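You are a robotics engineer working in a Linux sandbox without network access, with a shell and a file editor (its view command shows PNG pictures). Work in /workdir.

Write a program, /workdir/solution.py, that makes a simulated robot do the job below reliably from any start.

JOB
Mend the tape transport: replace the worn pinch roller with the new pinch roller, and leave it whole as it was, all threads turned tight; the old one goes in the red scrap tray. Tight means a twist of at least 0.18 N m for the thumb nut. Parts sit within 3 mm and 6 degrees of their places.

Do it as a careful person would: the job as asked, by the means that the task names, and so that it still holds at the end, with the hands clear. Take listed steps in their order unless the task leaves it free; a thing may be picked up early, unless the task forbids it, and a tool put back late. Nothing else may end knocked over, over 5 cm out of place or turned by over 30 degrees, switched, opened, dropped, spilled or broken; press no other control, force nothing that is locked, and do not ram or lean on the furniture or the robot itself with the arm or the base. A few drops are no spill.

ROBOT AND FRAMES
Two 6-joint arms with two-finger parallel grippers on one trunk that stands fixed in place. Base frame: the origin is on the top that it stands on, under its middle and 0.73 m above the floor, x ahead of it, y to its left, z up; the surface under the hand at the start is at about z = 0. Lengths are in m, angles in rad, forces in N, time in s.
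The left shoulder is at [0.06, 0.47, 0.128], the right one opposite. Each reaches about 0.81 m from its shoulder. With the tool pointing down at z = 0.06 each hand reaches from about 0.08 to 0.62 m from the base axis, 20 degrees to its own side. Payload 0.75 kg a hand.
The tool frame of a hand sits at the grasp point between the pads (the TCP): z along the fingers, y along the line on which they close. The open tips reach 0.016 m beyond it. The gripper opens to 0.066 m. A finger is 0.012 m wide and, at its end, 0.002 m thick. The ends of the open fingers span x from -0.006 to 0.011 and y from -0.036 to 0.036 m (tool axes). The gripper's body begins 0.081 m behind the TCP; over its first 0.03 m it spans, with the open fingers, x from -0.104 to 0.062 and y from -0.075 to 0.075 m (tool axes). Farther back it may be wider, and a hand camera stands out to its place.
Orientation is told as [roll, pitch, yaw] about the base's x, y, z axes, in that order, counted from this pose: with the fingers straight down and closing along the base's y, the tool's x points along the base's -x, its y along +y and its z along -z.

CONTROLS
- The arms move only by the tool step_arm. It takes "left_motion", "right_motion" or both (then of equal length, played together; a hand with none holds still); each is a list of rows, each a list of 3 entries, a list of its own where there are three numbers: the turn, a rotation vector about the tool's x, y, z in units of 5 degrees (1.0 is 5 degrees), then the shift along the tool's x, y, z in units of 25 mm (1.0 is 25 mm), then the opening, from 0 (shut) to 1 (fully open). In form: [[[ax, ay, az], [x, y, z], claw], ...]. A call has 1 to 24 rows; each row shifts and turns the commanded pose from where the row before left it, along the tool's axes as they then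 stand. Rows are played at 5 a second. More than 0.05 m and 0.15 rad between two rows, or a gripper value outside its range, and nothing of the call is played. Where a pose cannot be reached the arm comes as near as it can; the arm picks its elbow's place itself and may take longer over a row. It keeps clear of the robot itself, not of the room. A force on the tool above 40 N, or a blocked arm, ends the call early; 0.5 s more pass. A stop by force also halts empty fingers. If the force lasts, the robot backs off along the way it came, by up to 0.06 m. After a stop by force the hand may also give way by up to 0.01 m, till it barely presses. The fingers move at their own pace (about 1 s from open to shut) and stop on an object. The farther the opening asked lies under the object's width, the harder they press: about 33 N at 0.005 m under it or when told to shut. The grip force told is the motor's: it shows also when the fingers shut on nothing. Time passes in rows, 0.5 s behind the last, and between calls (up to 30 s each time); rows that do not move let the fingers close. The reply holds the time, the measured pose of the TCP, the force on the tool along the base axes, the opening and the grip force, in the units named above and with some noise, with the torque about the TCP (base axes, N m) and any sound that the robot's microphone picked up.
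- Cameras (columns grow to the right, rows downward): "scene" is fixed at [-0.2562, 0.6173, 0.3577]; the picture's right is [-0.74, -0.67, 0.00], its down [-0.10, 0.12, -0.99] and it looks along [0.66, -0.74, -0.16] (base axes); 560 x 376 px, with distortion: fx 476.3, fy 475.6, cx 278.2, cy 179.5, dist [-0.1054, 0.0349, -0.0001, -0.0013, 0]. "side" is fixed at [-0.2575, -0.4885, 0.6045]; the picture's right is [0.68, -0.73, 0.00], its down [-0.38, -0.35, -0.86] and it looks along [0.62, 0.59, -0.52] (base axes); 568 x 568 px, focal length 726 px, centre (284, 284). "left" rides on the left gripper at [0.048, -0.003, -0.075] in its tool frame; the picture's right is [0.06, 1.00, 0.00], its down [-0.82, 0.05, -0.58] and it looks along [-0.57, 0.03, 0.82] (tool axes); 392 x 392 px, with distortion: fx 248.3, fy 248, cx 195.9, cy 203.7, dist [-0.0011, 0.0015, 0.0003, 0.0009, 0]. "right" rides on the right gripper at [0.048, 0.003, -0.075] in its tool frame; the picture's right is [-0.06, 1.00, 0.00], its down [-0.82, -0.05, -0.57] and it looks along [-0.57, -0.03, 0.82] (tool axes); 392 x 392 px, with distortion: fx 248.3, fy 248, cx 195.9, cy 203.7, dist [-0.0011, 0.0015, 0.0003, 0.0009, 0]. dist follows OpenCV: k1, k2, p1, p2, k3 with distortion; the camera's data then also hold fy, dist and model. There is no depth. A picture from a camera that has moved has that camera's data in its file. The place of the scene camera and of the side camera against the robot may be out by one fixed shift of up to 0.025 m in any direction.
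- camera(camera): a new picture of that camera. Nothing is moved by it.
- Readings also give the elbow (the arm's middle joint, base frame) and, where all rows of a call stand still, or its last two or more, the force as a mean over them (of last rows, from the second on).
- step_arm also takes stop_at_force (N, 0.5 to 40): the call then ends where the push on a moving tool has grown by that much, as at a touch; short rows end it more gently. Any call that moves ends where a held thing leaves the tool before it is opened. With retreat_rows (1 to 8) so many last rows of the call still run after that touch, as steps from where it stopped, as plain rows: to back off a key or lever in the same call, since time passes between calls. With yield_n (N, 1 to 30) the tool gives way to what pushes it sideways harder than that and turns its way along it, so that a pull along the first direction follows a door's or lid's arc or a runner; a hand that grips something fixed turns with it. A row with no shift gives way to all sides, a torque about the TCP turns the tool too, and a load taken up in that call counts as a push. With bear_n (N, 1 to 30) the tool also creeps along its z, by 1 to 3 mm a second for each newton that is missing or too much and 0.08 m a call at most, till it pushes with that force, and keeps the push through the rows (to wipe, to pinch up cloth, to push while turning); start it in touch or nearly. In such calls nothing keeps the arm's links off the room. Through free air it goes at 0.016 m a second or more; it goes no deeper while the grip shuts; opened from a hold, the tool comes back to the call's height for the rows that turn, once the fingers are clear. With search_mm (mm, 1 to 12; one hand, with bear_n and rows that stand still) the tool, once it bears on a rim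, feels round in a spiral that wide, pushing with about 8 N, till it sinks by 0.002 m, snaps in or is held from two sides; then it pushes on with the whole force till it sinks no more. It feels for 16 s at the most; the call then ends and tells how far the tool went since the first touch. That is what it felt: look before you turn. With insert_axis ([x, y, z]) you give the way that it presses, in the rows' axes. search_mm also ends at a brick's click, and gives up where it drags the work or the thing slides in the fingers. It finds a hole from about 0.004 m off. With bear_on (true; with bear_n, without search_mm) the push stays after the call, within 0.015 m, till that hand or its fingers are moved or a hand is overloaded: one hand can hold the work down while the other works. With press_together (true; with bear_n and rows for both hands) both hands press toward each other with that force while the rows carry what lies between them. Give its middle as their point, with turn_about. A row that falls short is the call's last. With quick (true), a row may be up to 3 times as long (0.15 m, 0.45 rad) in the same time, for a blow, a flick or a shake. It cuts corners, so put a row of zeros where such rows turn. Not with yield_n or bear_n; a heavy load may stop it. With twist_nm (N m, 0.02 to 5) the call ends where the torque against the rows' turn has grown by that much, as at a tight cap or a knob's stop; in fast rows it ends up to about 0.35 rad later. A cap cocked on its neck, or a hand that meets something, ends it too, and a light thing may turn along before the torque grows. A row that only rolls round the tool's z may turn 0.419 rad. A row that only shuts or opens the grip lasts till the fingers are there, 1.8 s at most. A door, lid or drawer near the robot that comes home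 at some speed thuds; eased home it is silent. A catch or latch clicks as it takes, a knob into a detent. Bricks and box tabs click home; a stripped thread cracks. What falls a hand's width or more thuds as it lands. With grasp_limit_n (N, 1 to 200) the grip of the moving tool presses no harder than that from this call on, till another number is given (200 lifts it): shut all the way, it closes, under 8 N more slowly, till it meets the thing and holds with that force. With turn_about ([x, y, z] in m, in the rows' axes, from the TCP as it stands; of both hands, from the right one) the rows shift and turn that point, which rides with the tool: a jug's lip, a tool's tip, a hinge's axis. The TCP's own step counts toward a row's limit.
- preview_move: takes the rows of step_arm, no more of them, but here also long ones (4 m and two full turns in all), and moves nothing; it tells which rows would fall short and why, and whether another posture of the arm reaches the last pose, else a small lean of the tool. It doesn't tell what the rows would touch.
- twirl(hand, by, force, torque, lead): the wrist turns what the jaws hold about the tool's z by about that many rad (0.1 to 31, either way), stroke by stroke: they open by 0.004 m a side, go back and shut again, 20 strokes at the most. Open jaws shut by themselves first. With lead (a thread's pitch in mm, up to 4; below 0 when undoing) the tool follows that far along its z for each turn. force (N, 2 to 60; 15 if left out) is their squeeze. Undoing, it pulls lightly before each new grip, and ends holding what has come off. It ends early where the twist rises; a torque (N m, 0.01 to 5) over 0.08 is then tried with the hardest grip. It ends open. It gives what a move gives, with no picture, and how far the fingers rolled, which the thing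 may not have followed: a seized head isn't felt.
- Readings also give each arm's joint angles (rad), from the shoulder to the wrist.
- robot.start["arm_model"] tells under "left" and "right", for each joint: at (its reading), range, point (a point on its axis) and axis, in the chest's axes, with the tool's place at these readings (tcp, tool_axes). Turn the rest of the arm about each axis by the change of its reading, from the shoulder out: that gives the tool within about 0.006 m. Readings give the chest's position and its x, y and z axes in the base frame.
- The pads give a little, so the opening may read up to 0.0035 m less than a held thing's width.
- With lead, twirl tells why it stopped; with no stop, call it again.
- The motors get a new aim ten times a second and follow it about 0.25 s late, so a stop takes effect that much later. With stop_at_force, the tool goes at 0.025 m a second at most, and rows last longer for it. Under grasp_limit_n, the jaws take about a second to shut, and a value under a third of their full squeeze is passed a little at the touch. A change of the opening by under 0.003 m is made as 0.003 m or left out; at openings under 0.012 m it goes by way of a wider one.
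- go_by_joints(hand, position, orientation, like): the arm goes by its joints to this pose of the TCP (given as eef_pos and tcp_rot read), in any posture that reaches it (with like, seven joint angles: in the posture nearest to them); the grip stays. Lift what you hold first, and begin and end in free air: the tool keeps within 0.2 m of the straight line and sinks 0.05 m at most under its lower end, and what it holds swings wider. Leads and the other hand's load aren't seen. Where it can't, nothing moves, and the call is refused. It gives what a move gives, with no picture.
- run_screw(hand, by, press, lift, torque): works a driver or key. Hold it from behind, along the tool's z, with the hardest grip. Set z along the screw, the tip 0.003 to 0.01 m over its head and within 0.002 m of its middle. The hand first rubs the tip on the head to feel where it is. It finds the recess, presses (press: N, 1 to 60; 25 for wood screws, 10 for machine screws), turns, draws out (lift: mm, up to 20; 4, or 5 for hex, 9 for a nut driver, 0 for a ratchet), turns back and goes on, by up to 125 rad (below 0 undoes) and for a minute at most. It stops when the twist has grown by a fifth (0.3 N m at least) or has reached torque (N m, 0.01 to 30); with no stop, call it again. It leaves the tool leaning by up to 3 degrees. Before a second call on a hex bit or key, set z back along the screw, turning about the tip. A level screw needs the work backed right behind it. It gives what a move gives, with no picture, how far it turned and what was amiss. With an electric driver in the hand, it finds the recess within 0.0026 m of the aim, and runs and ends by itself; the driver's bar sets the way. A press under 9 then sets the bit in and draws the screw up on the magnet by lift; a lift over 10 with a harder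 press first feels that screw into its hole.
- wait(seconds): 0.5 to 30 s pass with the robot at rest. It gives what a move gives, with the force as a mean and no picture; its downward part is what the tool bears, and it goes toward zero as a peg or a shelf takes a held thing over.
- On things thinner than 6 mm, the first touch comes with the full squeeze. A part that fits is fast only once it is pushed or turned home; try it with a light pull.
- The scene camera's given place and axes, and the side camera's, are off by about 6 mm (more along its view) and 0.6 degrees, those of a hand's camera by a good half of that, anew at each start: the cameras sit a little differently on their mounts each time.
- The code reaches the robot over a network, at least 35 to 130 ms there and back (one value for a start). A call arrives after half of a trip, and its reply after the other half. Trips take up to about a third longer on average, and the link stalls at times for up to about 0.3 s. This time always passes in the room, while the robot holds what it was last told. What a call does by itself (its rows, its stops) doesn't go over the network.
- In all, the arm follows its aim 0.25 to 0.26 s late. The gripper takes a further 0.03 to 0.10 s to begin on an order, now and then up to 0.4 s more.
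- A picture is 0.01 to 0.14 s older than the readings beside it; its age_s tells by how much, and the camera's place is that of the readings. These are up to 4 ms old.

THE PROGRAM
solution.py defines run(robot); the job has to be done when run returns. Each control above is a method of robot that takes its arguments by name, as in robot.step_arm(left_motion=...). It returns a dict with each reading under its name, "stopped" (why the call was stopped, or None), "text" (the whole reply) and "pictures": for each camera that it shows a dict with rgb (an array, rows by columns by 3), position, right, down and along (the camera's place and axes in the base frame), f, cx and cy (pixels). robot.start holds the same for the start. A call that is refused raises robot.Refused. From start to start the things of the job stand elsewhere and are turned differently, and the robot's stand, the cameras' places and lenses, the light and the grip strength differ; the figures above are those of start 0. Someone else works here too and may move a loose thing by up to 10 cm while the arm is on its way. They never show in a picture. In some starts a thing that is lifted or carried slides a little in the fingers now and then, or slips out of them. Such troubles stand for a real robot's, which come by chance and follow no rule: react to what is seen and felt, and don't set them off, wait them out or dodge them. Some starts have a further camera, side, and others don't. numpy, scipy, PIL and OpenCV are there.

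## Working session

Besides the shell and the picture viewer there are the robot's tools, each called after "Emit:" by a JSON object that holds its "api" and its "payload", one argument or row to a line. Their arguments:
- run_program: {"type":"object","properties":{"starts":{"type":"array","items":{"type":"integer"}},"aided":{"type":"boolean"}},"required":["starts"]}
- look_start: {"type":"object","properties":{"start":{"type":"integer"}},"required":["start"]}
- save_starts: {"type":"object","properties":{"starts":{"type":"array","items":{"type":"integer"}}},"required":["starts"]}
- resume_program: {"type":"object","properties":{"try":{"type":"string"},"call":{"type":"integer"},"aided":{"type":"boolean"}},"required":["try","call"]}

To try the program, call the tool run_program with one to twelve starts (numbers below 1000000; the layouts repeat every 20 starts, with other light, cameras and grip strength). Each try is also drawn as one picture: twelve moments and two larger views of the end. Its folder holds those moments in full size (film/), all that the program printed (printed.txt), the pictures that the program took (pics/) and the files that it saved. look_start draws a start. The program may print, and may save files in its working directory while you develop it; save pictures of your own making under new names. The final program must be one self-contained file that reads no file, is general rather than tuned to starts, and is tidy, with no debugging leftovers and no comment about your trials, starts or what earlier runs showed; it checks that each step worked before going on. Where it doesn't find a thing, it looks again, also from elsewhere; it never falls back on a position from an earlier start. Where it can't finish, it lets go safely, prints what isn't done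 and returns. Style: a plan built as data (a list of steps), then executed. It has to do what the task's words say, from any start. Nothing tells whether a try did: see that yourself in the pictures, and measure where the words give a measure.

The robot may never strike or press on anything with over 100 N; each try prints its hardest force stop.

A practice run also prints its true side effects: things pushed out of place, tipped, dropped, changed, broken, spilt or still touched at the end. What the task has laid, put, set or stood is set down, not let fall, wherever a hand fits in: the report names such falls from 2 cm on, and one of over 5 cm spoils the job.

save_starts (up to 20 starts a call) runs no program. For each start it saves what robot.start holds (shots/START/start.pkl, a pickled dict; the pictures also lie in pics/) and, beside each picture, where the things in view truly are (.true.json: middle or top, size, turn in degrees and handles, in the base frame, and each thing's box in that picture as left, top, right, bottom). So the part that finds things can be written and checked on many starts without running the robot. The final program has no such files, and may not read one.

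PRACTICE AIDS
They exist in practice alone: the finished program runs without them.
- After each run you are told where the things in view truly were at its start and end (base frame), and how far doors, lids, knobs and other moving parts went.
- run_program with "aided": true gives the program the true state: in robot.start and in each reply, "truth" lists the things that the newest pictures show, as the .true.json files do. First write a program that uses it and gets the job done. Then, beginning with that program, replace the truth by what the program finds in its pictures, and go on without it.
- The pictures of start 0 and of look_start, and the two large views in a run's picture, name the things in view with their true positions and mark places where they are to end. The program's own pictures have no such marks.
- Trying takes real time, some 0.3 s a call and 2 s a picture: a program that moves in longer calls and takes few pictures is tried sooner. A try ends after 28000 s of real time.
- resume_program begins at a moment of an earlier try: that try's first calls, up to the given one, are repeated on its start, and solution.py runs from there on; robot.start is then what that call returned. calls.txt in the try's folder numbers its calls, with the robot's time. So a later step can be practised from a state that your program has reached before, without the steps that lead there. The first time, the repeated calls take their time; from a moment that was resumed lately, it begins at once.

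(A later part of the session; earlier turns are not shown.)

```bash
cd /workdir; cat src/d_world.py
```

```text
# ---------------------------------------------------------------- the things

BOARD_TOP, DECK_TOP, STUD_TOP, POST_STEP, POST_TOP, TRAY_FLOOR = 0.009, 0.045, 0.122, 0.065, 0.071, 0.004
STUDS = {"left": (0.0, 0.082), "right": (0.0, -0.082)}
POST = (-0.014, -0.028)
ROLLER_HEIGHT = 0.0163
WIDE = (20, 12, 7, 4, 3)
SIGHT = -0.47


class Part(Body):
    """A part that slides onto upright pins of the deck.

    `seat` is its place there, `entries` the heights at which it meets the pins and their steps,
    `width` what the grip reads on it, and `tips` how high above its underside the fingertips take it.
    The fingers open to its `span` to pass it. It is `gauged` once it has been seen in their grip, and
    `fallen` from a fall till it is taken up again.
    """

    def __init__(self, name, shapes, tint, seat, entries, width, tips=0.003):
        super().__init__(name, shapes, tint)
        self.seat, self.entries, self.width, self.tips = level(*seat), entries, width, tips
        self.holes = np.array([(0, 0, 0)] if self.round else [(*stud, 0) for stud in STUDS.values()])
        self.span, self.turns_out = min(FULL_OPENING, width + 0.013), 0.0
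        self.gauged = self.fallen = False

    def lying(self, quarters, yaw=0.0):
        """Its pose on a floor at the origin, tipped over by so many quarter turns."""
        height = (self.centre[2], self.radius, self.height - self.centre[2])[abs(quarters)]
        return level(0, 0, height, yaw) @ pitched(quarters * np.pi / 2) @ pose(-self.centre)

    def attitudes(self):
        """The poses in which it may be found on a floor. A plain ring is the same either way up."""
        if self.untouched or not self.astray:
            return [self.lying(0)]
        if len(self.shapes) == 1:
            return [self.lying(0)] + [self.lying(1, yaw) for yaw in AROUND[AROUND < 0]]
        return [self.lying(0), self.lying(2)] + [self.lying(1, yaw) for yaw in AROUND]


def make_deck():
    shapes = [Box(0, 0, 0.1493, 0.239, 0.011, 0.0447, 0.006),
              Box(0.015, 0.030, 0.016, 0.058, DECK_TOP, 0.060, drawn=False),
              Disc(0.009, POST[1], 0.003, DECK_TOP, 0.072, drawn=False),
              Disc(*POST, 0.004, DECK_TOP, POST_STEP, drawn=False),
              Disc(*POST, 0.0025, POST_STEP, POST_TOP, drawn=False)]
    for side in (-1, 1):
        shapes += [Disc(0.0527, side * 0.085, 0.0181, DECK_TOP, 0.0505),
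                   Disc(0.0527, side * 0.085, 0.004, 0.0505, 0.063, drawn=False),
                   Disc(0.065, side * 0.110, 0.0032, DECK_TOP, 0.046),
                   Disc(-0.065, side * 0.110, 0.0032, DECK_TOP, 0.046)]
    for stud in STUDS.values():
        shapes += [Disc(*stud, 0.0107, DECK_TOP, 0.052),
                   Disc(*stud, 0.007, 0.052, 0.076, drawn=False),
                   Disc(*stud, 0.011, 0.076, 0.081),
                   Disc(*stud, 0.003, 0.081, STUD_TOP)]
    return Body("tape transport", shapes)


def make_tray():
    walls = [Box(side * 0.039, 0, 0.003, 0.081, 0, 0.021, drawn=False) for side in (-1, 1)]
    walls += [Box(0, side * 0.039, 0.081, 0.003, 0, 0.021, drawn=False) for side in (-1, 1)]
    floor = Box(0, 0, 0.08, 0.08, 0, TRAY_FLOOR, drawn=False)
    return Body("scrap tray", [floor, Rim(0, 0, 0.082, 0.082, 0.001, 0.0215, 0.004)] + walls, (0.88, 0.17, -0.2))


def make_parts():
    def holes(top):
        return [Disc(*stud, 0.0038, top - 0.001, top) for stud in STUDS.values()]

    cover = [Box(0, 0, 0.0557, 0.2075, 0, 0.0124)] + holes(0.0124)
    shield = [Box(0, 0, 0.0514, 0.2, 0, 0.0043), Box(0, 0, 0.0074, 0.0695, 0.0043, 0.0147, 0.01)] + holes(0.0043)
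    cap = [Disc(0, 0, 0.012, 0, 0.0093, (0.0027,)), Disc(0, 0, 0.0105, 0.0093, 0.011)]
    roller = [Disc(0, 0, 0.017, 0, ROLLER_HEIGHT, (0.0087,))]
    nut = [Disc(0, 0, 0.01365, 0.0044, 0.0144, (0.0031,)), Disc(0, 0, 0.007, 0, 0.0044, (0.0031,))]
    spacer = [Disc(0, 0, 0.0091, 0, 0.0142, (0.0036,))]
    parts = [Part("cover", cover, (-0.1, 0.21, 1.0), (0, 0, 0.099), [STUD_TOP], 0.055),
             Part("shield", shield, (0.33, -0.27, 0.3), (0, 0, 0.081), [STUD_TOP], 0.0074, 0.0065),
             Part("cap", cap, (-0.07, 0.12, 1.0), (*POST, POST_STEP), [POST_TOP], 0.023, 0.0025),
             Part("worn roller", roller, (0.07, 0.0, 0.5), (*POST, 0.048), [POST_TOP, POST_STEP], 0.0328),
             Part("new roller", roller, (-0.08, 0.24, -0.65), (*POST, 0.048), [POST_TOP, POST_STEP], 0.0325)]
    for side, stud in STUDS.items():
        parts += [Part(f"{side} nut", nut, (0.22, -0.65, 0.6), (*stud, 0.111), [STUD_TOP], 0.0269),
                  Part(f"{side} spacer", spacer, (-0.79, 0.95, 0.0), (*stud, 0.085), [STUD_TOP], 0.0168)]
    return {part.name: part for part in parts}


class World:
    """What is believed about the arms and the things, kept up to date from the pictures.

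    `doubt` is the covariance of the left arm's errors, the right arm's, and the poses of board and deck.
    `phantoms` are places where a lost part seemed to lie but was not seen from a second side.
    """

    BLOCKS = {"left": slice(0, 24), "right": slice(24, 48)}
    REMAINDERS = {"left": slice(18, 24), "right": slice(42, 48)}
    FIXED, DECK = slice(48, 60), slice(54, 60)

    def __init__(self, arms):
        self.arms, self.last_seen, self.phantoms = arms, {}, []
        self.board = Body("board", [Box(0, 0, 0.32, 0.66, 0, BOARD_TOP, 0.012)])
        self.deck, self.tray, self.parts = make_deck(), make_tray(), make_parts()
        for part in self.parts.values():
            if part.name != "new roller":
                part.carrier, part.local = self.deck, part.seat
        robot = [Disc(0, 0, 0.058, 0, 0.09), Disc(0, 0, 0.04, 0.09, 0.5)]
        for arm in arms.values():
            robot += [Disc(*arm.pivots[0, :2], 0.11, 0, 0.08), Disc(*arm.pivots[0, :2], 0.075, 0.08, 0.2)]
        self.fixtures = [Body("table and robot", [Box(0, 0, 3, 3, -0.1, 0), *robot]),
                         Body("leaflet", [Box(0.28, 0, 0.21, 0.44, 0, 0.27)])]
        self.fixtures[1].carrier = self.board
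        self.doubt = block_diag(*[arm.first_doubt() for arm in arms.values()], np.zeros((12, 12)))

    def bodies(self, but=None):
        things = [thing for thing in (self.tray, *self.parts.values()) if thing.carrier is not None]
        return [self.board, self.deck] + [thing for thing in things if not thing.astray and thing is not but]

    def held_by(self, arm):
        return next((part for part in self.parts.values() if part.carrier is arm), None)

    def loosen(self, block, doubt):
        self.doubt[block, block] += doubt

    def shake_deck(self, shift):
        """Allows for the deck having slid about this far on the board."""
        self.loosen(self.DECK, spread((shift, shift, 0), (0, 0, 8 * shift)))

    # the camera against board and deck

    def forget_remainder(self, arm):
        """The arm's local error fades as it moves away from where it last looked."""
        gone = norm(difference(arm.frame, self.last_seen.get(arm.side, arm.frame)) * np.repeat([1, 0.1], 3))
        keep, fade = 0.9 * np.exp(-gone / 0.1), np.ones(60)
        fade[self.REMAINDERS[arm.side]] = keep
        arm.errors[18:] *= keep
        self.doubt *= np.outer(fade, fade)
        self.loosen(self.REMAINDERS[arm.side], (1 - keep ** 2) * WANDER)
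        self.last_seen[arm.side] = arm.frame

    def slope(self, arm):
        slope = np.zeros((18, 60))
        slope[:6, self.BLOCKS[arm.side]], slope[6:, self.FIXED] = arm.camera_slope(), np.eye(12)
        return slope

    def fit_scene(self, view, arm, tries, reaches=WIDE[1:]):
        """Fits camera, board and deck together."""
        whole = [self.deck] + [part for part in self.parts.values() if part.carrier is self.deck and part.untouched]
        others = [body for body in self.bodies()[1:] if body not in whole]
        slope = self.slope(arm)
        return view.search([[self.board], whole], others, slope @ self.doubt @ slope.T, tries, reaches)

    @staticmethod
    def misses_deck(fit):
        on_deck = fit.hits[fit.owners == 2]
        return len(on_deck) >= 30 and on_deck.mean() <= 0.6

    def convincing(self, fit):
        return fit.hits.sum() >= 20 and fit.support > 0.6 and not self.misses_deck(fit)

    def learn(self, view, arm, fit):
        slope = self.slope(arm)
        before = slope @ self.doubt @ slope.T
        gain = self.doubt @ slope.T @ inv(before)
        self.doubt = self.doubt - gain @ (before - fit.covariance) @ gain.T
        self.doubt = (self.doubt + self.doubt.T) / 2
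        for _ in range(3):
            now = arm.frame @ arm.mount, self.board.frame, self.deck.frame
            change = gain @ np.concatenate([difference(*pair) for pair in zip(fit.frames, now)])
            for side, block in self.BLOCKS.items():
                self.arms[side].errors += change[block]
            for body, shift in zip((self.board, self.deck), change[self.FIXED].reshape(2, 6)):
                body.put(nudged(body.frame, shift))
        view.camera = arm.frame @ arm.mount

    def look(self, arm):
        """Takes a picture and learns from it. The view is `puzzling` if the deck is not where it should be."""
        self.forget_remainder(arm)
        self.shake_deck(0.0002)
        view = arm.picture()
        fit = self.fit_scene(view, arm, 1 if arm.acquainted else 20)
        if not self.convincing(fit) and len(fit.hits) >= 30:
            doubt = self.doubt.copy()
            self.shake_deck(0.006)
            self.loosen(self.REMAINDERS[arm.side], 9 * WANDER)
            wider = self.fit_scene(view, arm, 20, WIDE)
            if self.convincing(wider):
                fit = wider
            else:
                self.doubt = doubt
        view.puzzling = self.misses_deck(fit)
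        if self.convincing(fit):
            self.learn(view, arm, fit)
            arm.acquainted = True
        points = carry(self.board.frame, self.board.top_points((0.3, 0.5, 0.7, 0.9)))
        colour = view.colour(points, self.bodies()[1:])
        arm.board_colour = view.board_colour = arm.board_colour if colour is None else colour
        return view

    def find_deck(self, view, arm, with_board):
        """Searches a whole picture for the deck, alone or in the middle of its board. Returns whether it is there."""
        movers, faces = [self.deck], [(self.deck.face, DECK_TOP)]
        if with_board:
            cover = self.parts["cover"]
            movers.append(self.board)
            faces += [(self.board.face, BOARD_TOP), (cover.face, cover.seat[2, 3] + cover.height)]
            together = np.kron(np.ones((2, 2)), spread((0.015, 0.015, 0.001), (0.002, 0.002, 0.06)))
            apart = block_diag(STILL, spread((0.001, 0.001, 1e-4), (0.001, 0.001, 0.005)))
            self.doubt[self.FIXED, self.FIXED] = together + apart
        else:
            self.shake_deck(0.006)
        known, fits = self.deck.frame, []
        for x, y, yaw in view.sweep(faces, (0.35, 0), 0.5, np.radians(np.arange(-60, 61, 5)), 0.004, 1.5)[:6]:
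            for body in movers:
                body.put(level(x, y, known[2, 3], yaw))
            fits.append((self.fit_scene(view, arm, 4, WIDE), self.deck.frame))
        fit, frame = max(fits, key=lambda pair: pair[0].merit, default=(None, None))
        found = fit is not None and fit.support > 0.7 and fit.hits[fit.owners == 2].sum() >= 100
        for body in movers:
            body.put(frame if found else known)
        if found:
            self.learn(view, arm, fit)
        return found

    # single things

    def floors(self, thing):
        """The bodies that the thing could lie on, with the heights of their tops over the table."""
        flat = [body for body in self.bodies(thing) if not body.round and body.carrier not in self.arms.values()]
        return [(body, (inv(self.board.frame) @ body.frame)[2, 3] + body.shapes[0].top) for body in flat]

    def floor_under(self, thing, point):
        """Height over the table of what the thing would lie on at this point."""
        def is_over(body):
            return np.all(np.abs(carry(inv(body.frame), point)[:2]) < body.shapes[0].high[:2])

        return max([top for body, top in self.floors(thing) if is_over(body)], default=0.0)

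    def is_on_pins(self, thing, frame):
        if thing is self.tray:
            return False
        local = inv(self.deck.frame @ thing.seat) @ frame
        return local[2, 2] > 0.95 and np.abs(carry(local, thing.holes) - thing.holes)[:, :2].max() < 0.003

    def seat_doubt(self, part):
        turns = (0.01, 0.01, 0.001) if part.round else (0.04, 0.01, 0.006)
        return spread((0.0006, 0.0006, 0.005), turns, self.deck.frame)

    def guesses(self, view, thing, centre, span, floor, perch):
        """Poses at which the picture's edges suggest the thing, this far above a floor of that height."""
        height = self.board.frame[2, 3] + floor + perch
        if not thing.round:
            yaws = yaw_of(thing.frame) + np.radians(np.arange(-90, 90, 5))
            places = view.sweep([(thing.face, height + thing.face.top)], centre, span, yaws, 0.003, 1.0)
            return [level(x, y, height, yaw) for x, y, yaw in places]
        steps = np.arange(0.02 - span, span, 0.04)
        corners = np.array([(x, y, 0) for x in (-0.02, 0.02) for y in (-0.02, 0.02)])
        tiles = [np.array([centre[0] + x, centre[1] + y, height]) for x in steps for y in steps]
        tiles = [tile for tile in tiles if view.shows(view.project(tile + corners)).any()
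                 and any(abs(self.floor_under(thing, point) - floor) < 0.002 for point in tile + corners)]
        attitudes = thing.attitudes()[:1 if perch else None]
        return view.scan(thing, [pose(tile) @ attitude for tile in tiles for attitude in attitudes], 0.021)

    def ways_to_lie(self, thing, frame, floor):
        """The poses, each with its doubt, in which a thing seen like this can rest at that level."""
        centre, ways = carry(frame, thing.centre), []
        turns = (0.06, 0.06, 0.1) if tilt_of(frame) > 1 else (0.004, 0.004, 0.001 if thing.round else 0.08)
        if abs(self.floor_under(thing, centre) - floor) < 0.002:
            ways.append((frame, spread((0.004, 0.004, 0.0006), turns)))
        place = carry(inv(self.board.frame), centre)[:2]
        beyond = np.abs(place) - self.board.face.high[:2]
        if thing.round and tilt_of(frame) < 0.1 and floor == BOARD_TOP and -0.008 < beyond.max() < thing.radius:
            outward = self.board.frame[:3, :2] @ (np.sign(place) * (beyond == beyond.max()))
            hinge, lean = np.cross((0, 0, 1), outward), np.arcsin(min(0.8, BOARD_TOP / (1.3 * thing.radius)))
            leaning = nudged(frame @ pose(thing.centre), np.r_[0, 0, -0.002, hinge * lean]) @ pose(-thing.centre)
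            ways.append((leaning, spread((0.004, 0.004, 0.0015), 0.1 * np.abs(hinge) + (0.03, 0.03, 0.001))))
        return ways

    def could_be(self, view, thing, frame):
        """Whether there is room for the thing at this pose, and the colour there is the thing's."""
        others = self.bodies(thing)
        inside = carry(frame, thing.top_points((0, 0.3, 0.6)) * (1, 1, 0) + thing.centre)
        if any(body.distance(inside).min() < -0.001 for body in others[2 * self.is_on_pins(thing, frame):]):
            return False
        if thing.astray and any(norm(inside[0] - phantom) < 0.008 for phantom in self.phantoms):
            return False
        points = thing.top_points((0.7, 0.85))
        colour = view.colour(carry(frame, points if frame[2, 2] > 0.7 else points * (1, 1, 0) + thing.centre), others)
        if colour is None or view.board_colour is None:
            return colour is not None
        ratio = np.log((colour + 3) / (view.board_colour + 3))
        miss = min(norm(ratio[[0, 2]] - ratio[1] - depth * np.array(thing.tint[:2])) for depth in (1, 1.5, 2))
        return miss < 0.55 and ratio[1] < thing.tint[2]

    def plausible(self, view, thing, fits, support):
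        """The poses of those fits that show the thing, best first."""
        fits = sorted((fit for fit in fits if fit.shows(support)), key=lambda fit: -fit.merit)
        return [fit.frames[1] for fit in fits if self.could_be(view, thing, fit.frames[1])]

    def adopt(self, thing, frames):
        """Takes over the first of these poses. Returns whether there is one."""
        if frames:
            thing.put(frames[0], self.deck if self.is_on_pins(thing, frames[0]) else self.board)
        return bool(frames)

    def refit(self, view, thing):
        """Looks for a loose thing just where it is thought to lie."""
        lean = 0.03 if tilt_of(inv(self.board.frame) @ thing.frame) > 0.1 else 0.003
        swing = 0.001 if thing.round and tilt_of(thing.frame) < 1 else 0.05
        doubt = spread((0.004, 0.004, 0.0005), (lean, lean, swing))
        fit = view.locate(thing, self.bodies(thing), doubt, 2)
        if fit.shows(0.75):
            return self.adopt(thing, fit.frames[1:])
        fit = view.locate(thing, self.bodies(thing), doubt, 12)
        unmoved = norm(difference(fit.frames[1], thing.frame)[:3]) < 0.0015
        return self.adopt(thing, self.plausible(view, thing, [fit], 0.45 if unmoved else 0.58))

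    def try_at(self, view, thing, frame, doubt, tries):
        """A fit of the thing that begins at this pose."""
        known = thing.local
        thing.put(frame, thing.carrier)
        fit, thing.local = view.locate(thing, self.bodies(thing), doubt, tries), known
        return fit

    def sightings(self, view, thing, centre, span, support=0.72):
        """Poses at which the picture shows a loose thing, within the span of a point of the base frame."""
        fallen, tries = thing.astray and not thing.untouched, 3 if thing.round else 10
        levels, fits, askew = {(0.0, 0.0), (BOARD_TOP, 0.0)}, [], []
        if thing.name == "cap":
            levels |= {(floor, ROLLER_HEIGHT) for floor, _ in levels}
        if not thing.untouched:
            levels |= {(round(top, 3), 0.0) for _, top in self.floors(thing)}
            fits.append(self.try_at(view, thing, self.deck.frame @ thing.seat, self.seat_doubt(thing), tries))
        for floor, perch in sorted(levels):
            guesses = self.guesses(view, thing, centre, span, floor, perch)[:150]
            ways = (way for guess in guesses for way in self.ways_to_lie(thing, guess, floor))
            ways = list(islice((way for way in ways if self.could_be(view, thing, way[0])), 12 if fallen else 6))
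            fits += [self.try_at(view, thing, *way, tries) for way in ways]
            askew += [(frame, doubt + spread(0.003 if thing.round else 0.012, 0.15)) for frame, doubt in ways[:2]]
        if fallen and max(fits, key=lambda fit: fit.merit).support < 0.88:
            fits += [self.try_at(view, thing, *way, tries) for way in askew]
        return self.plausible(view, thing, fits, support)

    def find(self, view, thing, centre, span):
        return self.adopt(thing, self.sightings(view, thing, centre, span))

    def agree(self, views, thing):
        """Takes over the pose near a sighting that the views show best together, if at least two of them show it."""
        centre, trials = carry(thing.frame, thing.centre), []
        frames = [frame for view in views for frame in self.sightings(view, thing, centre, 0.04, 0.6)[:6]]
        for frame in [thing.frame] + frames:
            fits = [self.try_at(view, thing, frame, spread(0.001, 0.015), 1) for view in views]
            if sum(fit.shows(0.62) for fit in fits) >= 2 and np.concatenate([fit.hits for fit in fits]).mean() > 0.7:
                trials.append((sum(fit.merit for fit in fits), frame))
        return self.adopt(thing, [frame for _, frame in sorted(trials, key=lambda pair: -pair[0])])

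    def refit_held(self, view, arm, part):
        """Measures how the part sits in the fingers. Returns whether it was seen there.

        A small part's depth is seen poorly, so it is measured anew only when the part has shifted in the picture.
        """
        if part.round and part.gauged:
            across_sight = spread((0.001, 0.0003, 0.0001), 0.002, arm.frame @ pitched(SIGHT))
            fit = view.locate(part, self.bodies(part), across_sight)
            if fit.support > 0.7 and norm(difference(fit.frames[1], part.frame)[:3]) < 0.0008:
                part.put(pose(fit.frames[1][:3, 3], part.frame[:3, :3]), arm)
                return True
        for slide, swing, tries, support in ((0.0015, 0.01 if part.round else 0.03, 2, 0.8), (0.005, 0.2, 40, 0.6)):
            doubt = spread((slide, 0.0003, slide), (0.004, swing, 0.001 if part.round else 0.006), arm.frame)
            fit = view.locate(part, self.bodies(part), doubt, tries)
            if fit.support > support and fit.hits.sum() >= 14:
                part.put(fit.frames[1], arm)
                part.gauged = True
                return True
        return False

    def gap_to_seat(self, view, part):
        """How far above its seat a part on the pins is seen, or None where it is not seen."""
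        part.carrier, part.local = self.deck, part.seat
        fit = view.locate(part, self.bodies(part), self.seat_doubt(part), 12)
        if fit.support < 0.58 or fit.hits.sum() < 14:
            return None
        return carry(inv(part.frame) @ fit.frames[1], part.holes)[:, 2].max()
```

```bash
cd /workdir; cat src/a_geometry.py src/b_vision.py
```

```text
"""Replaces the pinch roller of a tape transport, guided by the two hand cameras.

The transport, its parts and the board are models of boxes and discs, fitted to the edges in the
pictures. The same fits correct the arms' readings. The job itself is the list PLAN at the end.
"""

from itertools import chain, islice, product

import cv2
import numpy as np
from scipy.linalg import block_diag
from scipy.ndimage import maximum_filter
from scipy.signal import fftconvolve
from scipy.spatial.transform import Rotation


class Trouble(Exception):
    """A step did not work."""


# ---------------------------------------------------------------- poses

DOWN = np.diag([-1.0, 1.0, -1.0])
TURN = 2 * np.pi
AROUND = np.radians(np.arange(-180, 180, 15))
inv = np.linalg.inv
norm = np.linalg.norm


def turn(vector):
    return cv2.Rodrigues(np.asarray(vector, float))[0]


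def turn_vector(matrix):
    return Rotation.from_matrix(matrix).as_rotvec()


def pose(position=(0, 0, 0), axes=np.eye(3)):
    result = np.eye(4)
    result[:3, :3], result[:3, 3] = axes, position
    return result


def level(x, y, z, yaw=0.0):
    return pose((x, y, z), turn((0, 0, yaw)))


def hand(x, y, z, yaw=0.0):
    """A tool pose with the fingers straight down."""
    return level(x, y, z, yaw) @ pose(axes=DOWN)


def pitched(angle):
    return pose(axes=turn((0, angle, 0)))


def yaw_of(frame):
    return np.arctan2(-frame[0, 1], frame[1, 1])


def tilt_of(frame):
    return np.arccos(min(1.0, abs(frame[2, 2])))


def wrapped(angle):
    return (angle + np.pi) % TURN - np.pi


def nudged(frame, change):
    """The frame shifted by change[:3] and turned about its origin by change[3:]."""
    return pose(frame[:3, 3] + change[:3], turn(change[3:]) @ frame[:3, :3])


def raised(frame, height):
    return pose(frame[:3, 3] + (0, 0, height), frame[:3, :3])


def difference(goal, frame):
    return np.r_[goal[:3, 3] - frame[:3, 3], turn_vector(goal[:3, :3] @ frame[:3, :3].T)]


def carry(frame, points):
    return np.asarray(points) @ frame[:3, :3].T + frame[:3, 3]


def spread(shift, angle, frame=np.eye(4)):
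    """Covariance of a pose from the deviations of its shifts and turns along the frame's axes."""
    axes = np.kron(np.eye(2), frame[:3, :3])
    return axes @ np.diag(np.r_[np.broadcast_to(shift, 3), np.broadcast_to(angle, 3)] ** 2) @ axes.T


# ---------------------------------------------------------------- shapes


class Box:
    def __init__(self, x, y, size_x, size_y, foot, top, step=0.005, drawn=True):
        self.low = np.array([x - size_x / 2, y - size_y / 2, foot])
        self.high = np.array([x + size_x / 2, y + size_y / 2, top])
        self.middle, self.radius = np.array([x, y]), np.hypot(size_x, size_y) / 2
        self.foot, self.top, self.step, self.drawn = foot, top, step, drawn

    def edges(self, eye):
        """Points and directions along the edges that face the eye. A side seen edge-on does not count."""
        margin = np.array([1, 1, 0]) * 0.014 * (eye[2] - self.top) ** 2 / (self.top - self.foot)
        ends, facing = (self.low, self.high), (eye < self.low - margin, eye > self.high + margin)
        found = [np.zeros((0, 6))]
        for along, b, c in ((0, 1, 2), (1, 0, 2), (2, 0, 1)):
            count = max(1 if along == 2 else 5, int((self.high - self.low)[along] / self.step))
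            for i, j in ((0, 0), (0, 1), (1, 0), (1, 1)):
                if facing[i][b] or facing[j][c]:
                    line = np.zeros((count, 6))
                    line[:, :3] = self.low + np.outer((np.arange(count) + 0.5) / count, self.high - self.low)
                    line[:, b], line[:, c], line[:, 3 + along] = ends[i][b], ends[j][c], 1
                    found.append(line)
        return np.vstack(found)

    def hides(self, eye, points):
        ray = points - eye + 1e-9
        a, b = (self.low - eye) / ray, (self.high - eye) / ray
        enter, leave = np.minimum(a, b).max(1), np.maximum(a, b).min(1)
        return (enter < leave) & (enter < 0.997) & (leave > 0)

    def distance(self, points):
        return np.maximum(self.low - points, points - self.high).max(1)


class Rim(Box):
    """The outside of an open box: it is seen, but things can be in it."""

    def distance(self, points):
        return np.ones(len(points))

    def hides(self, eye, points):
        return np.zeros(len(points), bool)


class Disc:
    """An upright cylinder; rings are the radii of further circles on its ends."""

    def __init__(self, x, y, radius, foot, top, rings=(), drawn=True):
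        self.middle, self.radius, self.foot, self.top = np.array([x, y]), radius, foot, top
        self.rings, self.drawn = rings, drawn

    def edges(self, eye):
        def circle(radius, z, angles):
            c, s = np.cos(angles), np.sin(angles)
            return np.c_[self.middle[0] + radius * c, self.middle[1] + radius * s, z + 0 * c, -s, c, 0 * c]

        def around(radius):
            return np.linspace(0, TURN, int(6 + 2200 * radius), endpoint=False)

        near, far = (self.top, self.foot) if eye[2] > self.foot else (self.foot, self.top)
        found = [circle(radius, near, around(radius)) for radius in (self.radius, *self.rings)]
        away = eye[:2] - self.middle
        if norm(away) > 1.2 * self.radius and self.top - self.foot > 0.002:
            toward, half = np.arctan2(away[1], away[0]), np.arccos(self.radius / norm(away))
            angles = around(self.radius) - np.pi
            found.append(circle(self.radius, far, toward + angles[np.abs(angles) < half]))
            for z in np.arange(self.foot + 0.002, self.top - 0.001, 0.003):
                sides = circle(self.radius, z, toward + np.array([-half, half]))
                sides[:, 3:] = 0, 0, 1
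                found.append(sides)
        return np.vstack(found)

    def hides(self, eye, points):
        ray, start = points - eye + 1e-9, eye[:2] - self.middle
        a, b = (ray[:, :2] ** 2).sum(1), ray[:, :2] @ start
        root = np.sqrt(np.maximum(b * b - a * (start @ start - (0.98 * self.radius) ** 2), 0))
        z0, z1 = (self.foot - eye[2]) / ray[:, 2], (self.top - eye[2]) / ray[:, 2]
        enter = np.maximum((-b - root) / a, np.minimum(z0, z1))
        leave = np.minimum((-b + root) / a, np.maximum(z0, z1))
        return (enter < leave) & (enter < 0.997) & (leave > 0)

    def distance(self, points):
        return np.max([norm(points[:, :2] - self.middle, axis=1) - self.radius,
                       self.foot - points[:, 2], points[:, 2] - self.top], 0)


class Body:
    """A rigid thing. It may ride on a carrier: the board, the deck or a hand.

    `tint` is how much redder, bluer and at most lighter than the board its top looks, as logarithms.
    It is `astray` while it has not been seen from close by since it fell or was moved.
    """

    def __init__(self, name, shapes, tint=None):
        self.name, self.shapes, self.tint = name, shapes, tint
        self.radius, self.height = shapes[0].radius, max(shape.top for shape in shapes)
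        self.face = next(shape for shape in shapes if shape.drawn)
        self.round = isinstance(self.face, Disc)
        self.centre = np.array([0, 0, (self.face.foot + self.face.top) / 2])
        self.carrier, self.local = None, np.eye(4)
        self.untouched, self.astray = True, False

    @property
    def frame(self):
        return self.local if self.carrier is None else self.carrier.frame @ self.local

    def put(self, frame, carrier=None):
        self.carrier, self.local = carrier, frame if carrier is None else inv(carrier.frame) @ frame

    def edges(self, eye, frame):
        eye = carry(inv(frame), eye)
        found = np.vstack([shape.edges(eye) for shape in self.shapes if shape.drawn])
        return np.c_[carry(frame, found[:, :3]), found[:, 3:] @ frame[:3, :3].T]

    def hides(self, eye, points, frame):
        back = inv(frame)
        eye, points = carry(back, eye), carry(back, points)
        return np.any([shape.hides(eye, points) for shape in self.shapes], 0)

    def top_points(self, scales):
        """Points on the top face, along its outline shrunk by each scale."""
        rim = self.face.edges(np.array([0, 0, 1.0]))[:, :3]
        rim = rim[norm(rim[:, :2], axis=1) > 0.9 * self.radius] if self.round else rim
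        return np.vstack([rim * (scale, scale, 1) for scale in scales])

    def distance(self, points):
        points = carry(inv(self.frame), points)
        return np.min([shape.distance(points) for shape in self.shapes], 0)


# ---------------------------------------------------------------- pictures

TIP = 0.0164
STILL = spread(1e-6, 1e-6)


class Fingers(Body):
    """The edges near both fingertips, each with the dark finger on its left."""

    def __init__(self, opening):
        super().__init__("fingers", [Disc(0, 0, 0, 0, 0)])
        lines = []
        for side in (-1, 1):
            y = side * opening / 2
            for start, way, steps, sense in (
                    ((0.0086, y, TIP), (-1, 0, 0), np.linspace(0.002, 0.0075, 8), 1),
                    ((-0.00086, y, TIP), (-0.2255, side * 0.03, -1), np.linspace(0.002, 0.016, 10), 1),
                    ((0.0086, y + side * 0.0033, TIP), (0.253, side * 0.251, -1), np.linspace(0.002, 0.012, 10), -1)):
                lines.append(np.c_[start + np.outer(steps, way), np.tile(way, (len(steps), 1)) * -side * sense])
        self.lines = np.vstack(lines)

    def edges(self, eye, frame):
        return self.lines


class Fit:
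    """Poses fitted to a picture: the camera's first, then one for each group of bodies."""

    def __init__(self, frames, covariance, surprise, pixels, hits, owners):
        self.frames, self.covariance = frames, covariance
        self.pixels, self.hits, self.owners = pixels, hits, owners
        self.support = hits.sum() / max(len(hits), 1)
        self.merit = 2 * hits.sum() - len(hits) - surprise

    def shows(self, support):
        """Whether this share of the edges is there, and enough of them are in view."""
        return self.support > support and self.hits.sum() >= 38 * support


class View:
    """One picture of a hand camera, whose pose in the base frame is `camera`."""

    def __init__(self, picture):
        self.rgb = picture["rgb"]
        self.image = cv2.GaussianBlur(self.rgb.astype(np.float32), (0, 0), 0.7)
        self.focal = np.array([picture["f"], picture.get("fy", picture["f"])])
        self.centre = np.array([picture["cx"], picture["cy"]])
        self.dist = np.array(picture.get("dist", np.zeros(5)), float)
        axes = np.array([picture["right"], picture["down"], picture["along"]]).T
        self.camera = pose(picture["position"], turn(turn_vector(axes)))
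        self.free = np.ones(self.rgb.shape[:2], bool)

    def project(self, points, camera=None):
        seen = carry(inv(self.camera if camera is None else camera), points)
        x, y = (seen[..., i] / np.maximum(seen[..., 2], 1e-3) for i in (0, 1))
        k1, k2, p1, p2, k3 = self.dist
        r2 = np.minimum(x * x + y * y, 4)
        gain = 1 + r2 * (k1 + r2 * (k2 + r2 * k3))
        pixels = np.stack([x * gain + 2 * p1 * x * y + p2 * (r2 + 2 * x * x),
                           y * gain + 2 * p2 * x * y + p1 * (r2 + 2 * y * y)], -1)
        return np.clip(self.centre + self.focal * pixels, -3000, 3000)

    def shows(self, pixels):
        height, width = self.free.shape
        u, v = pixels[..., 0], pixels[..., 1]
        inside = (u > 2) & (v > 2) & (u < width - 3) & (v < height - 3)
        return inside & self.free[np.where(inside, v, 0).astype(int), np.where(inside, u, 0).astype(int)]

    def sample(self, pixels):
        pixels = np.asarray(pixels, np.float32)
        return cv2.remap(self.image, pixels[..., 0], pixels[..., 1], cv2.INTER_LINEAR,
                         borderMode=cv2.BORDER_REPLICATE)

    def hide_fingers(self, mount, opening):
        covered = np.zeros(self.free.shape, np.uint8)
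        finger = [(0.0095, 0, TIP), (-0.001, 0, TIP), (0.009, 0.002, TIP), (-0.001, 0.002, TIP),
                  (-0.021, 0.001, -0.06), (-0.021, 0.022, -0.06), (0.023, 0.002, -0.04), (0.023, 0.017, -0.04)]
        knuckle = [(x, y, z) for x, z in ((0.02, -0.034), (0.033, -0.044), (0.03, -0.052), (0.0, -0.06))
                   for y in (0.002, 0.03)] + [(-0.015, 0.05, -0.068)]
        for side in (-1, 1):
            for corners in (finger, knuckle):
                outline = self.project((np.array(corners) + (0, opening / 2, 0)) * (1, side, 1), mount)
                cv2.fillConvexPoly(covered, cv2.convexHull(outline.astype(np.int32)), 1)
        self.free = cv2.dilate(covered, np.ones((7, 7))) == 0

    def crossings(self, pixels, normals, reach, dark_to_light=False):
        """Offsets and strengths of the colour steps along each normal."""
        offsets = np.arange(-reach - 1.5, reach + 1.6, 0.5)
        along = normals[:, ::-1] * (-1, 1)
        line = pixels[:, None] + offsets[:, None] * normals[:, None]
        profile = sum(self.sample(line + t * along[:, None]) for t in (-1.5, 0, 1.5)) / 3
        change = profile[:, 4:] - profile[:, :-4]
        grey = change.mean(2)
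        if dark_to_light:
            size = np.maximum(grey, 0)
        else:
            size = np.sqrt(grey ** 2 + 1.5 * ((change - grey[..., None]) ** 2).sum(2))
        before, here, after = size[:, :-2], size[:, 1:-1], size[:, 2:]
        strength = here / (2 * np.sqrt(profile[:, 3:-3].mean(2) + 6))
        strength *= (here >= before) & (here > after) & (strength > 0.3)
        fine = np.clip(0.25 * (before - after) / np.minimum(before - 2 * here + after, -1e-6), -0.5, 0.5)
        return offsets[3:-3] + fine, np.minimum(strength, 1.5)

    def outline(self, groups, others, frames):
        """The edges that the picture should show, and the number of the group that each belongs to."""
        eye = frames[0][:3, 3]
        placed = [(owner, body, frames[owner] @ inv(group[0].frame) @ body.frame)
                  for owner, group in enumerate(groups, 1) for body in group]
        edges = [body.edges(eye, frame) for _, body, frame in placed]
        owners = np.repeat([owner for owner, _, _ in placed], [len(found) for found in edges])
        edges = np.vstack(edges)
        seen = self.shows(self.project(edges[:, :3], frames[0]))
        for _, body, frame in placed + [(0, body, body.frame) for body in others]:
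            seen[seen] = ~body.hides(eye, edges[seen, :3], frame)
        return edges[seen], owners[seen]

    def align(self, groups, others, covariance, reaches, start=0.0, **options):
        """Shifts the camera and each group of bodies until their edges lie on the picture's."""
        def shifted():
            return [nudged(frame, change) for frame, change in zip(guess, drift.reshape(-1, 6))]

        guess = [self.camera] + [group[0].frame for group in groups]
        prior, drift = inv(covariance), np.zeros(len(covariance)) + start
        for reach in reaches:
            frames = shifted()
            edges, owners = self.outline(groups, others, frames)
            if len(edges) < 8:
                return Fit(guess, covariance, 0, np.zeros((0, 2)), np.zeros(0, bool), np.zeros(0, int))
            points = edges[:, :3]
            pixels = self.project(points, frames[0])
            along = self.project(points + 1e-5 * edges[:, 3:], frames[0]) - pixels
            normals = along[:, ::-1] * (1, -1) / (norm(along, axis=1, keepdims=True) + 1e-12)
            offsets, strength = self.crossings(pixels, normals, reach, **options)
            pull = np.stack([((self.project(points + 1e-5 * e, frames[0]) - pixels) * normals).sum(1) / 1e-5
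                             for e in np.eye(3)], 1)
            signs = [-1] + [(owners == i)[:, None] for i in range(1, len(frames))]
            slope = np.hstack([sign * np.c_[pull, np.cross(points - frame[:3, 3], pull)]
                               for sign, frame in zip(signs, frames)])
            change = np.zeros(len(drift))
            for scale in np.geomspace(0.6 * reach, max(0.7, reach / 6), 6):
                weights = strength * np.exp(-0.5 * ((offsets - (slope @ change)[:, None]) / scale) ** 2)
                total = weights.sum(1)
                aim = (weights * offsets).sum(1) / (total + 1e-9)
                trust = total / (total + 0.15) / max(scale, 1.2) ** 2
                information = slope.T @ (trust[:, None] * slope) + prior
                change = np.linalg.solve(information, slope.T @ (trust * aim) - prior @ drift)
            drift = drift + change
        return Fit(shifted(), inv(information), drift @ prior @ drift,
                   pixels + normals * (slope @ change)[:, None], total > 0.2, owners)

    def search(self, groups, others, covariance, tries, reaches=(12, 7, 4, 3), **options):
        """The best of several fits that begin at poses scattered about the guess."""
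        scatter = np.random.default_rng(0).multivariate_normal(np.zeros(len(covariance)), covariance, tries)
        fits = [self.align(groups, others, covariance, (4, 3), **options)]
        fits += [self.align(groups, others, covariance, reaches, start * (i > 0), **options)
                 for i, start in enumerate(scatter)]
        return max(fits, key=lambda fit: fit.merit)

    def locate(self, body, others, doubt, tries=1, reaches=(7, 4, 3)):
        """Fits one body while the camera stays."""
        return self.search([[body]], others, block_diag(STILL, doubt), tries, reaches)

    def edge_map(self, pixels, blur):
        """The edges on a grid of pixels, as complex numbers at twice their normals' angles."""
        image = self.sample(pixels)
        change = np.gradient(image, axis=0) + 1j * np.gradient(image, axis=1)
        grey = change.mean(2)
        field = grey ** 2 + 1.5 * ((change - grey[..., None]) ** 2).sum(2)
        strength = np.clip(np.sqrt(np.abs(field) / (image.mean(2) + 6)) - 0.15, 0, 0.6)
        field *= strength * self.shows(pixels) / (np.abs(field) + 1e-9)
        return cv2.GaussianBlur(field.real, (0, 0), blur) + 1j * cv2.GaussianBlur(field.imag, (0, 0), blur)

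    def sweep(self, faces, centre, span, yaws, cell, blur):
        """Places (x, y, yaw) near the centre where the top faces, as (shape, height), match; best first."""
        axis = np.arange(-span, span, cell)
        grid = np.stack(np.meshgrid(centre[0] + axis, centre[1] + axis, indexing="ij"), -1)
        scores = np.zeros((len(yaws), len(axis), len(axis)))
        for shape, height in faces:
            field = self.edge_map(self.project(np.dstack([grid, np.full(grid.shape[:2], height)])), blur)
            rim = shape.edges(np.r_[shape.middle, 1.0])
            half = int(norm(rim[:, :2], axis=1).max() / cell) + 2
            for score, yaw in zip(scores, yaws):
                spots, ways = (np.exp(1j * yaw) * (rim[:, i] + 1j * rim[:, i + 1]) for i in (0, 3))
                stencil = np.zeros((2 * half + 1, 2 * half + 1), complex)
                cells = [half - np.round(part / cell).astype(int) for part in (spots.real, spots.imag)]
                np.add.at(stencil, tuple(cells), -np.conj(ways) ** 2)
                score += fftconvolve(field, stencil, "same").real
        peaks = np.argwhere((scores == maximum_filter(scores, (3, 9, 9))) & (scores > 0.25 * scores.max()))
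        peaks = peaks[np.argsort(-scores[tuple(peaks.T)])]
        return [(*grid[i, j], yaws[k]) for k, i, j in peaks[:40]]

    def scan(self, body, frames, span):
        """Shifts each pose on the level, within the span, to where the body's outline matches. Best first."""
        eye, size = self.camera[:3, 3], self.free.shape[::-1]
        field = self.edge_map(np.dstack(np.indices(size)), 1.2)
        axis = np.arange(-span, span, 0.002)
        shifts = np.stack(np.meshgrid(axis, axis, 0.0), -1).reshape(-1, 3)
        found = []
        for frame in frames:
            edges = body.edges(eye, frame)
            edges = edges[~body.hides(eye, edges[:, :3], frame)]
            points = edges[:, :3]
            ways = (self.project(points + 1e-5 * edges[:, 3:]) - self.project(points)) @ (1, 1j)
            u, v = np.clip(self.project(points + shifts[:, None]).round(), 0, np.subtract(size, 1)).astype(int).T
            scores = (-np.exp(-2j * np.angle(ways)) @ field[u, v]).real / np.sqrt(len(points))
            found.append((scores.max(), nudged(frame, np.r_[shifts[scores.argmax()], 0, 0, 0])))
        return [frame for score, frame in sorted(found, key=lambda pair: -pair[0]) if score > 0]

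    def colour(self, points, others):
        """Median colour of those points that can be seen, or None."""
        pixels = self.project(points)
        seen = self.shows(pixels)
        for body in others:
            seen &= ~body.hides(self.camera[:3, 3], points, body.frame)
        return np.median(self.sample(pixels[seen][None])[0], 0) if seen.sum() > 5 else None
```

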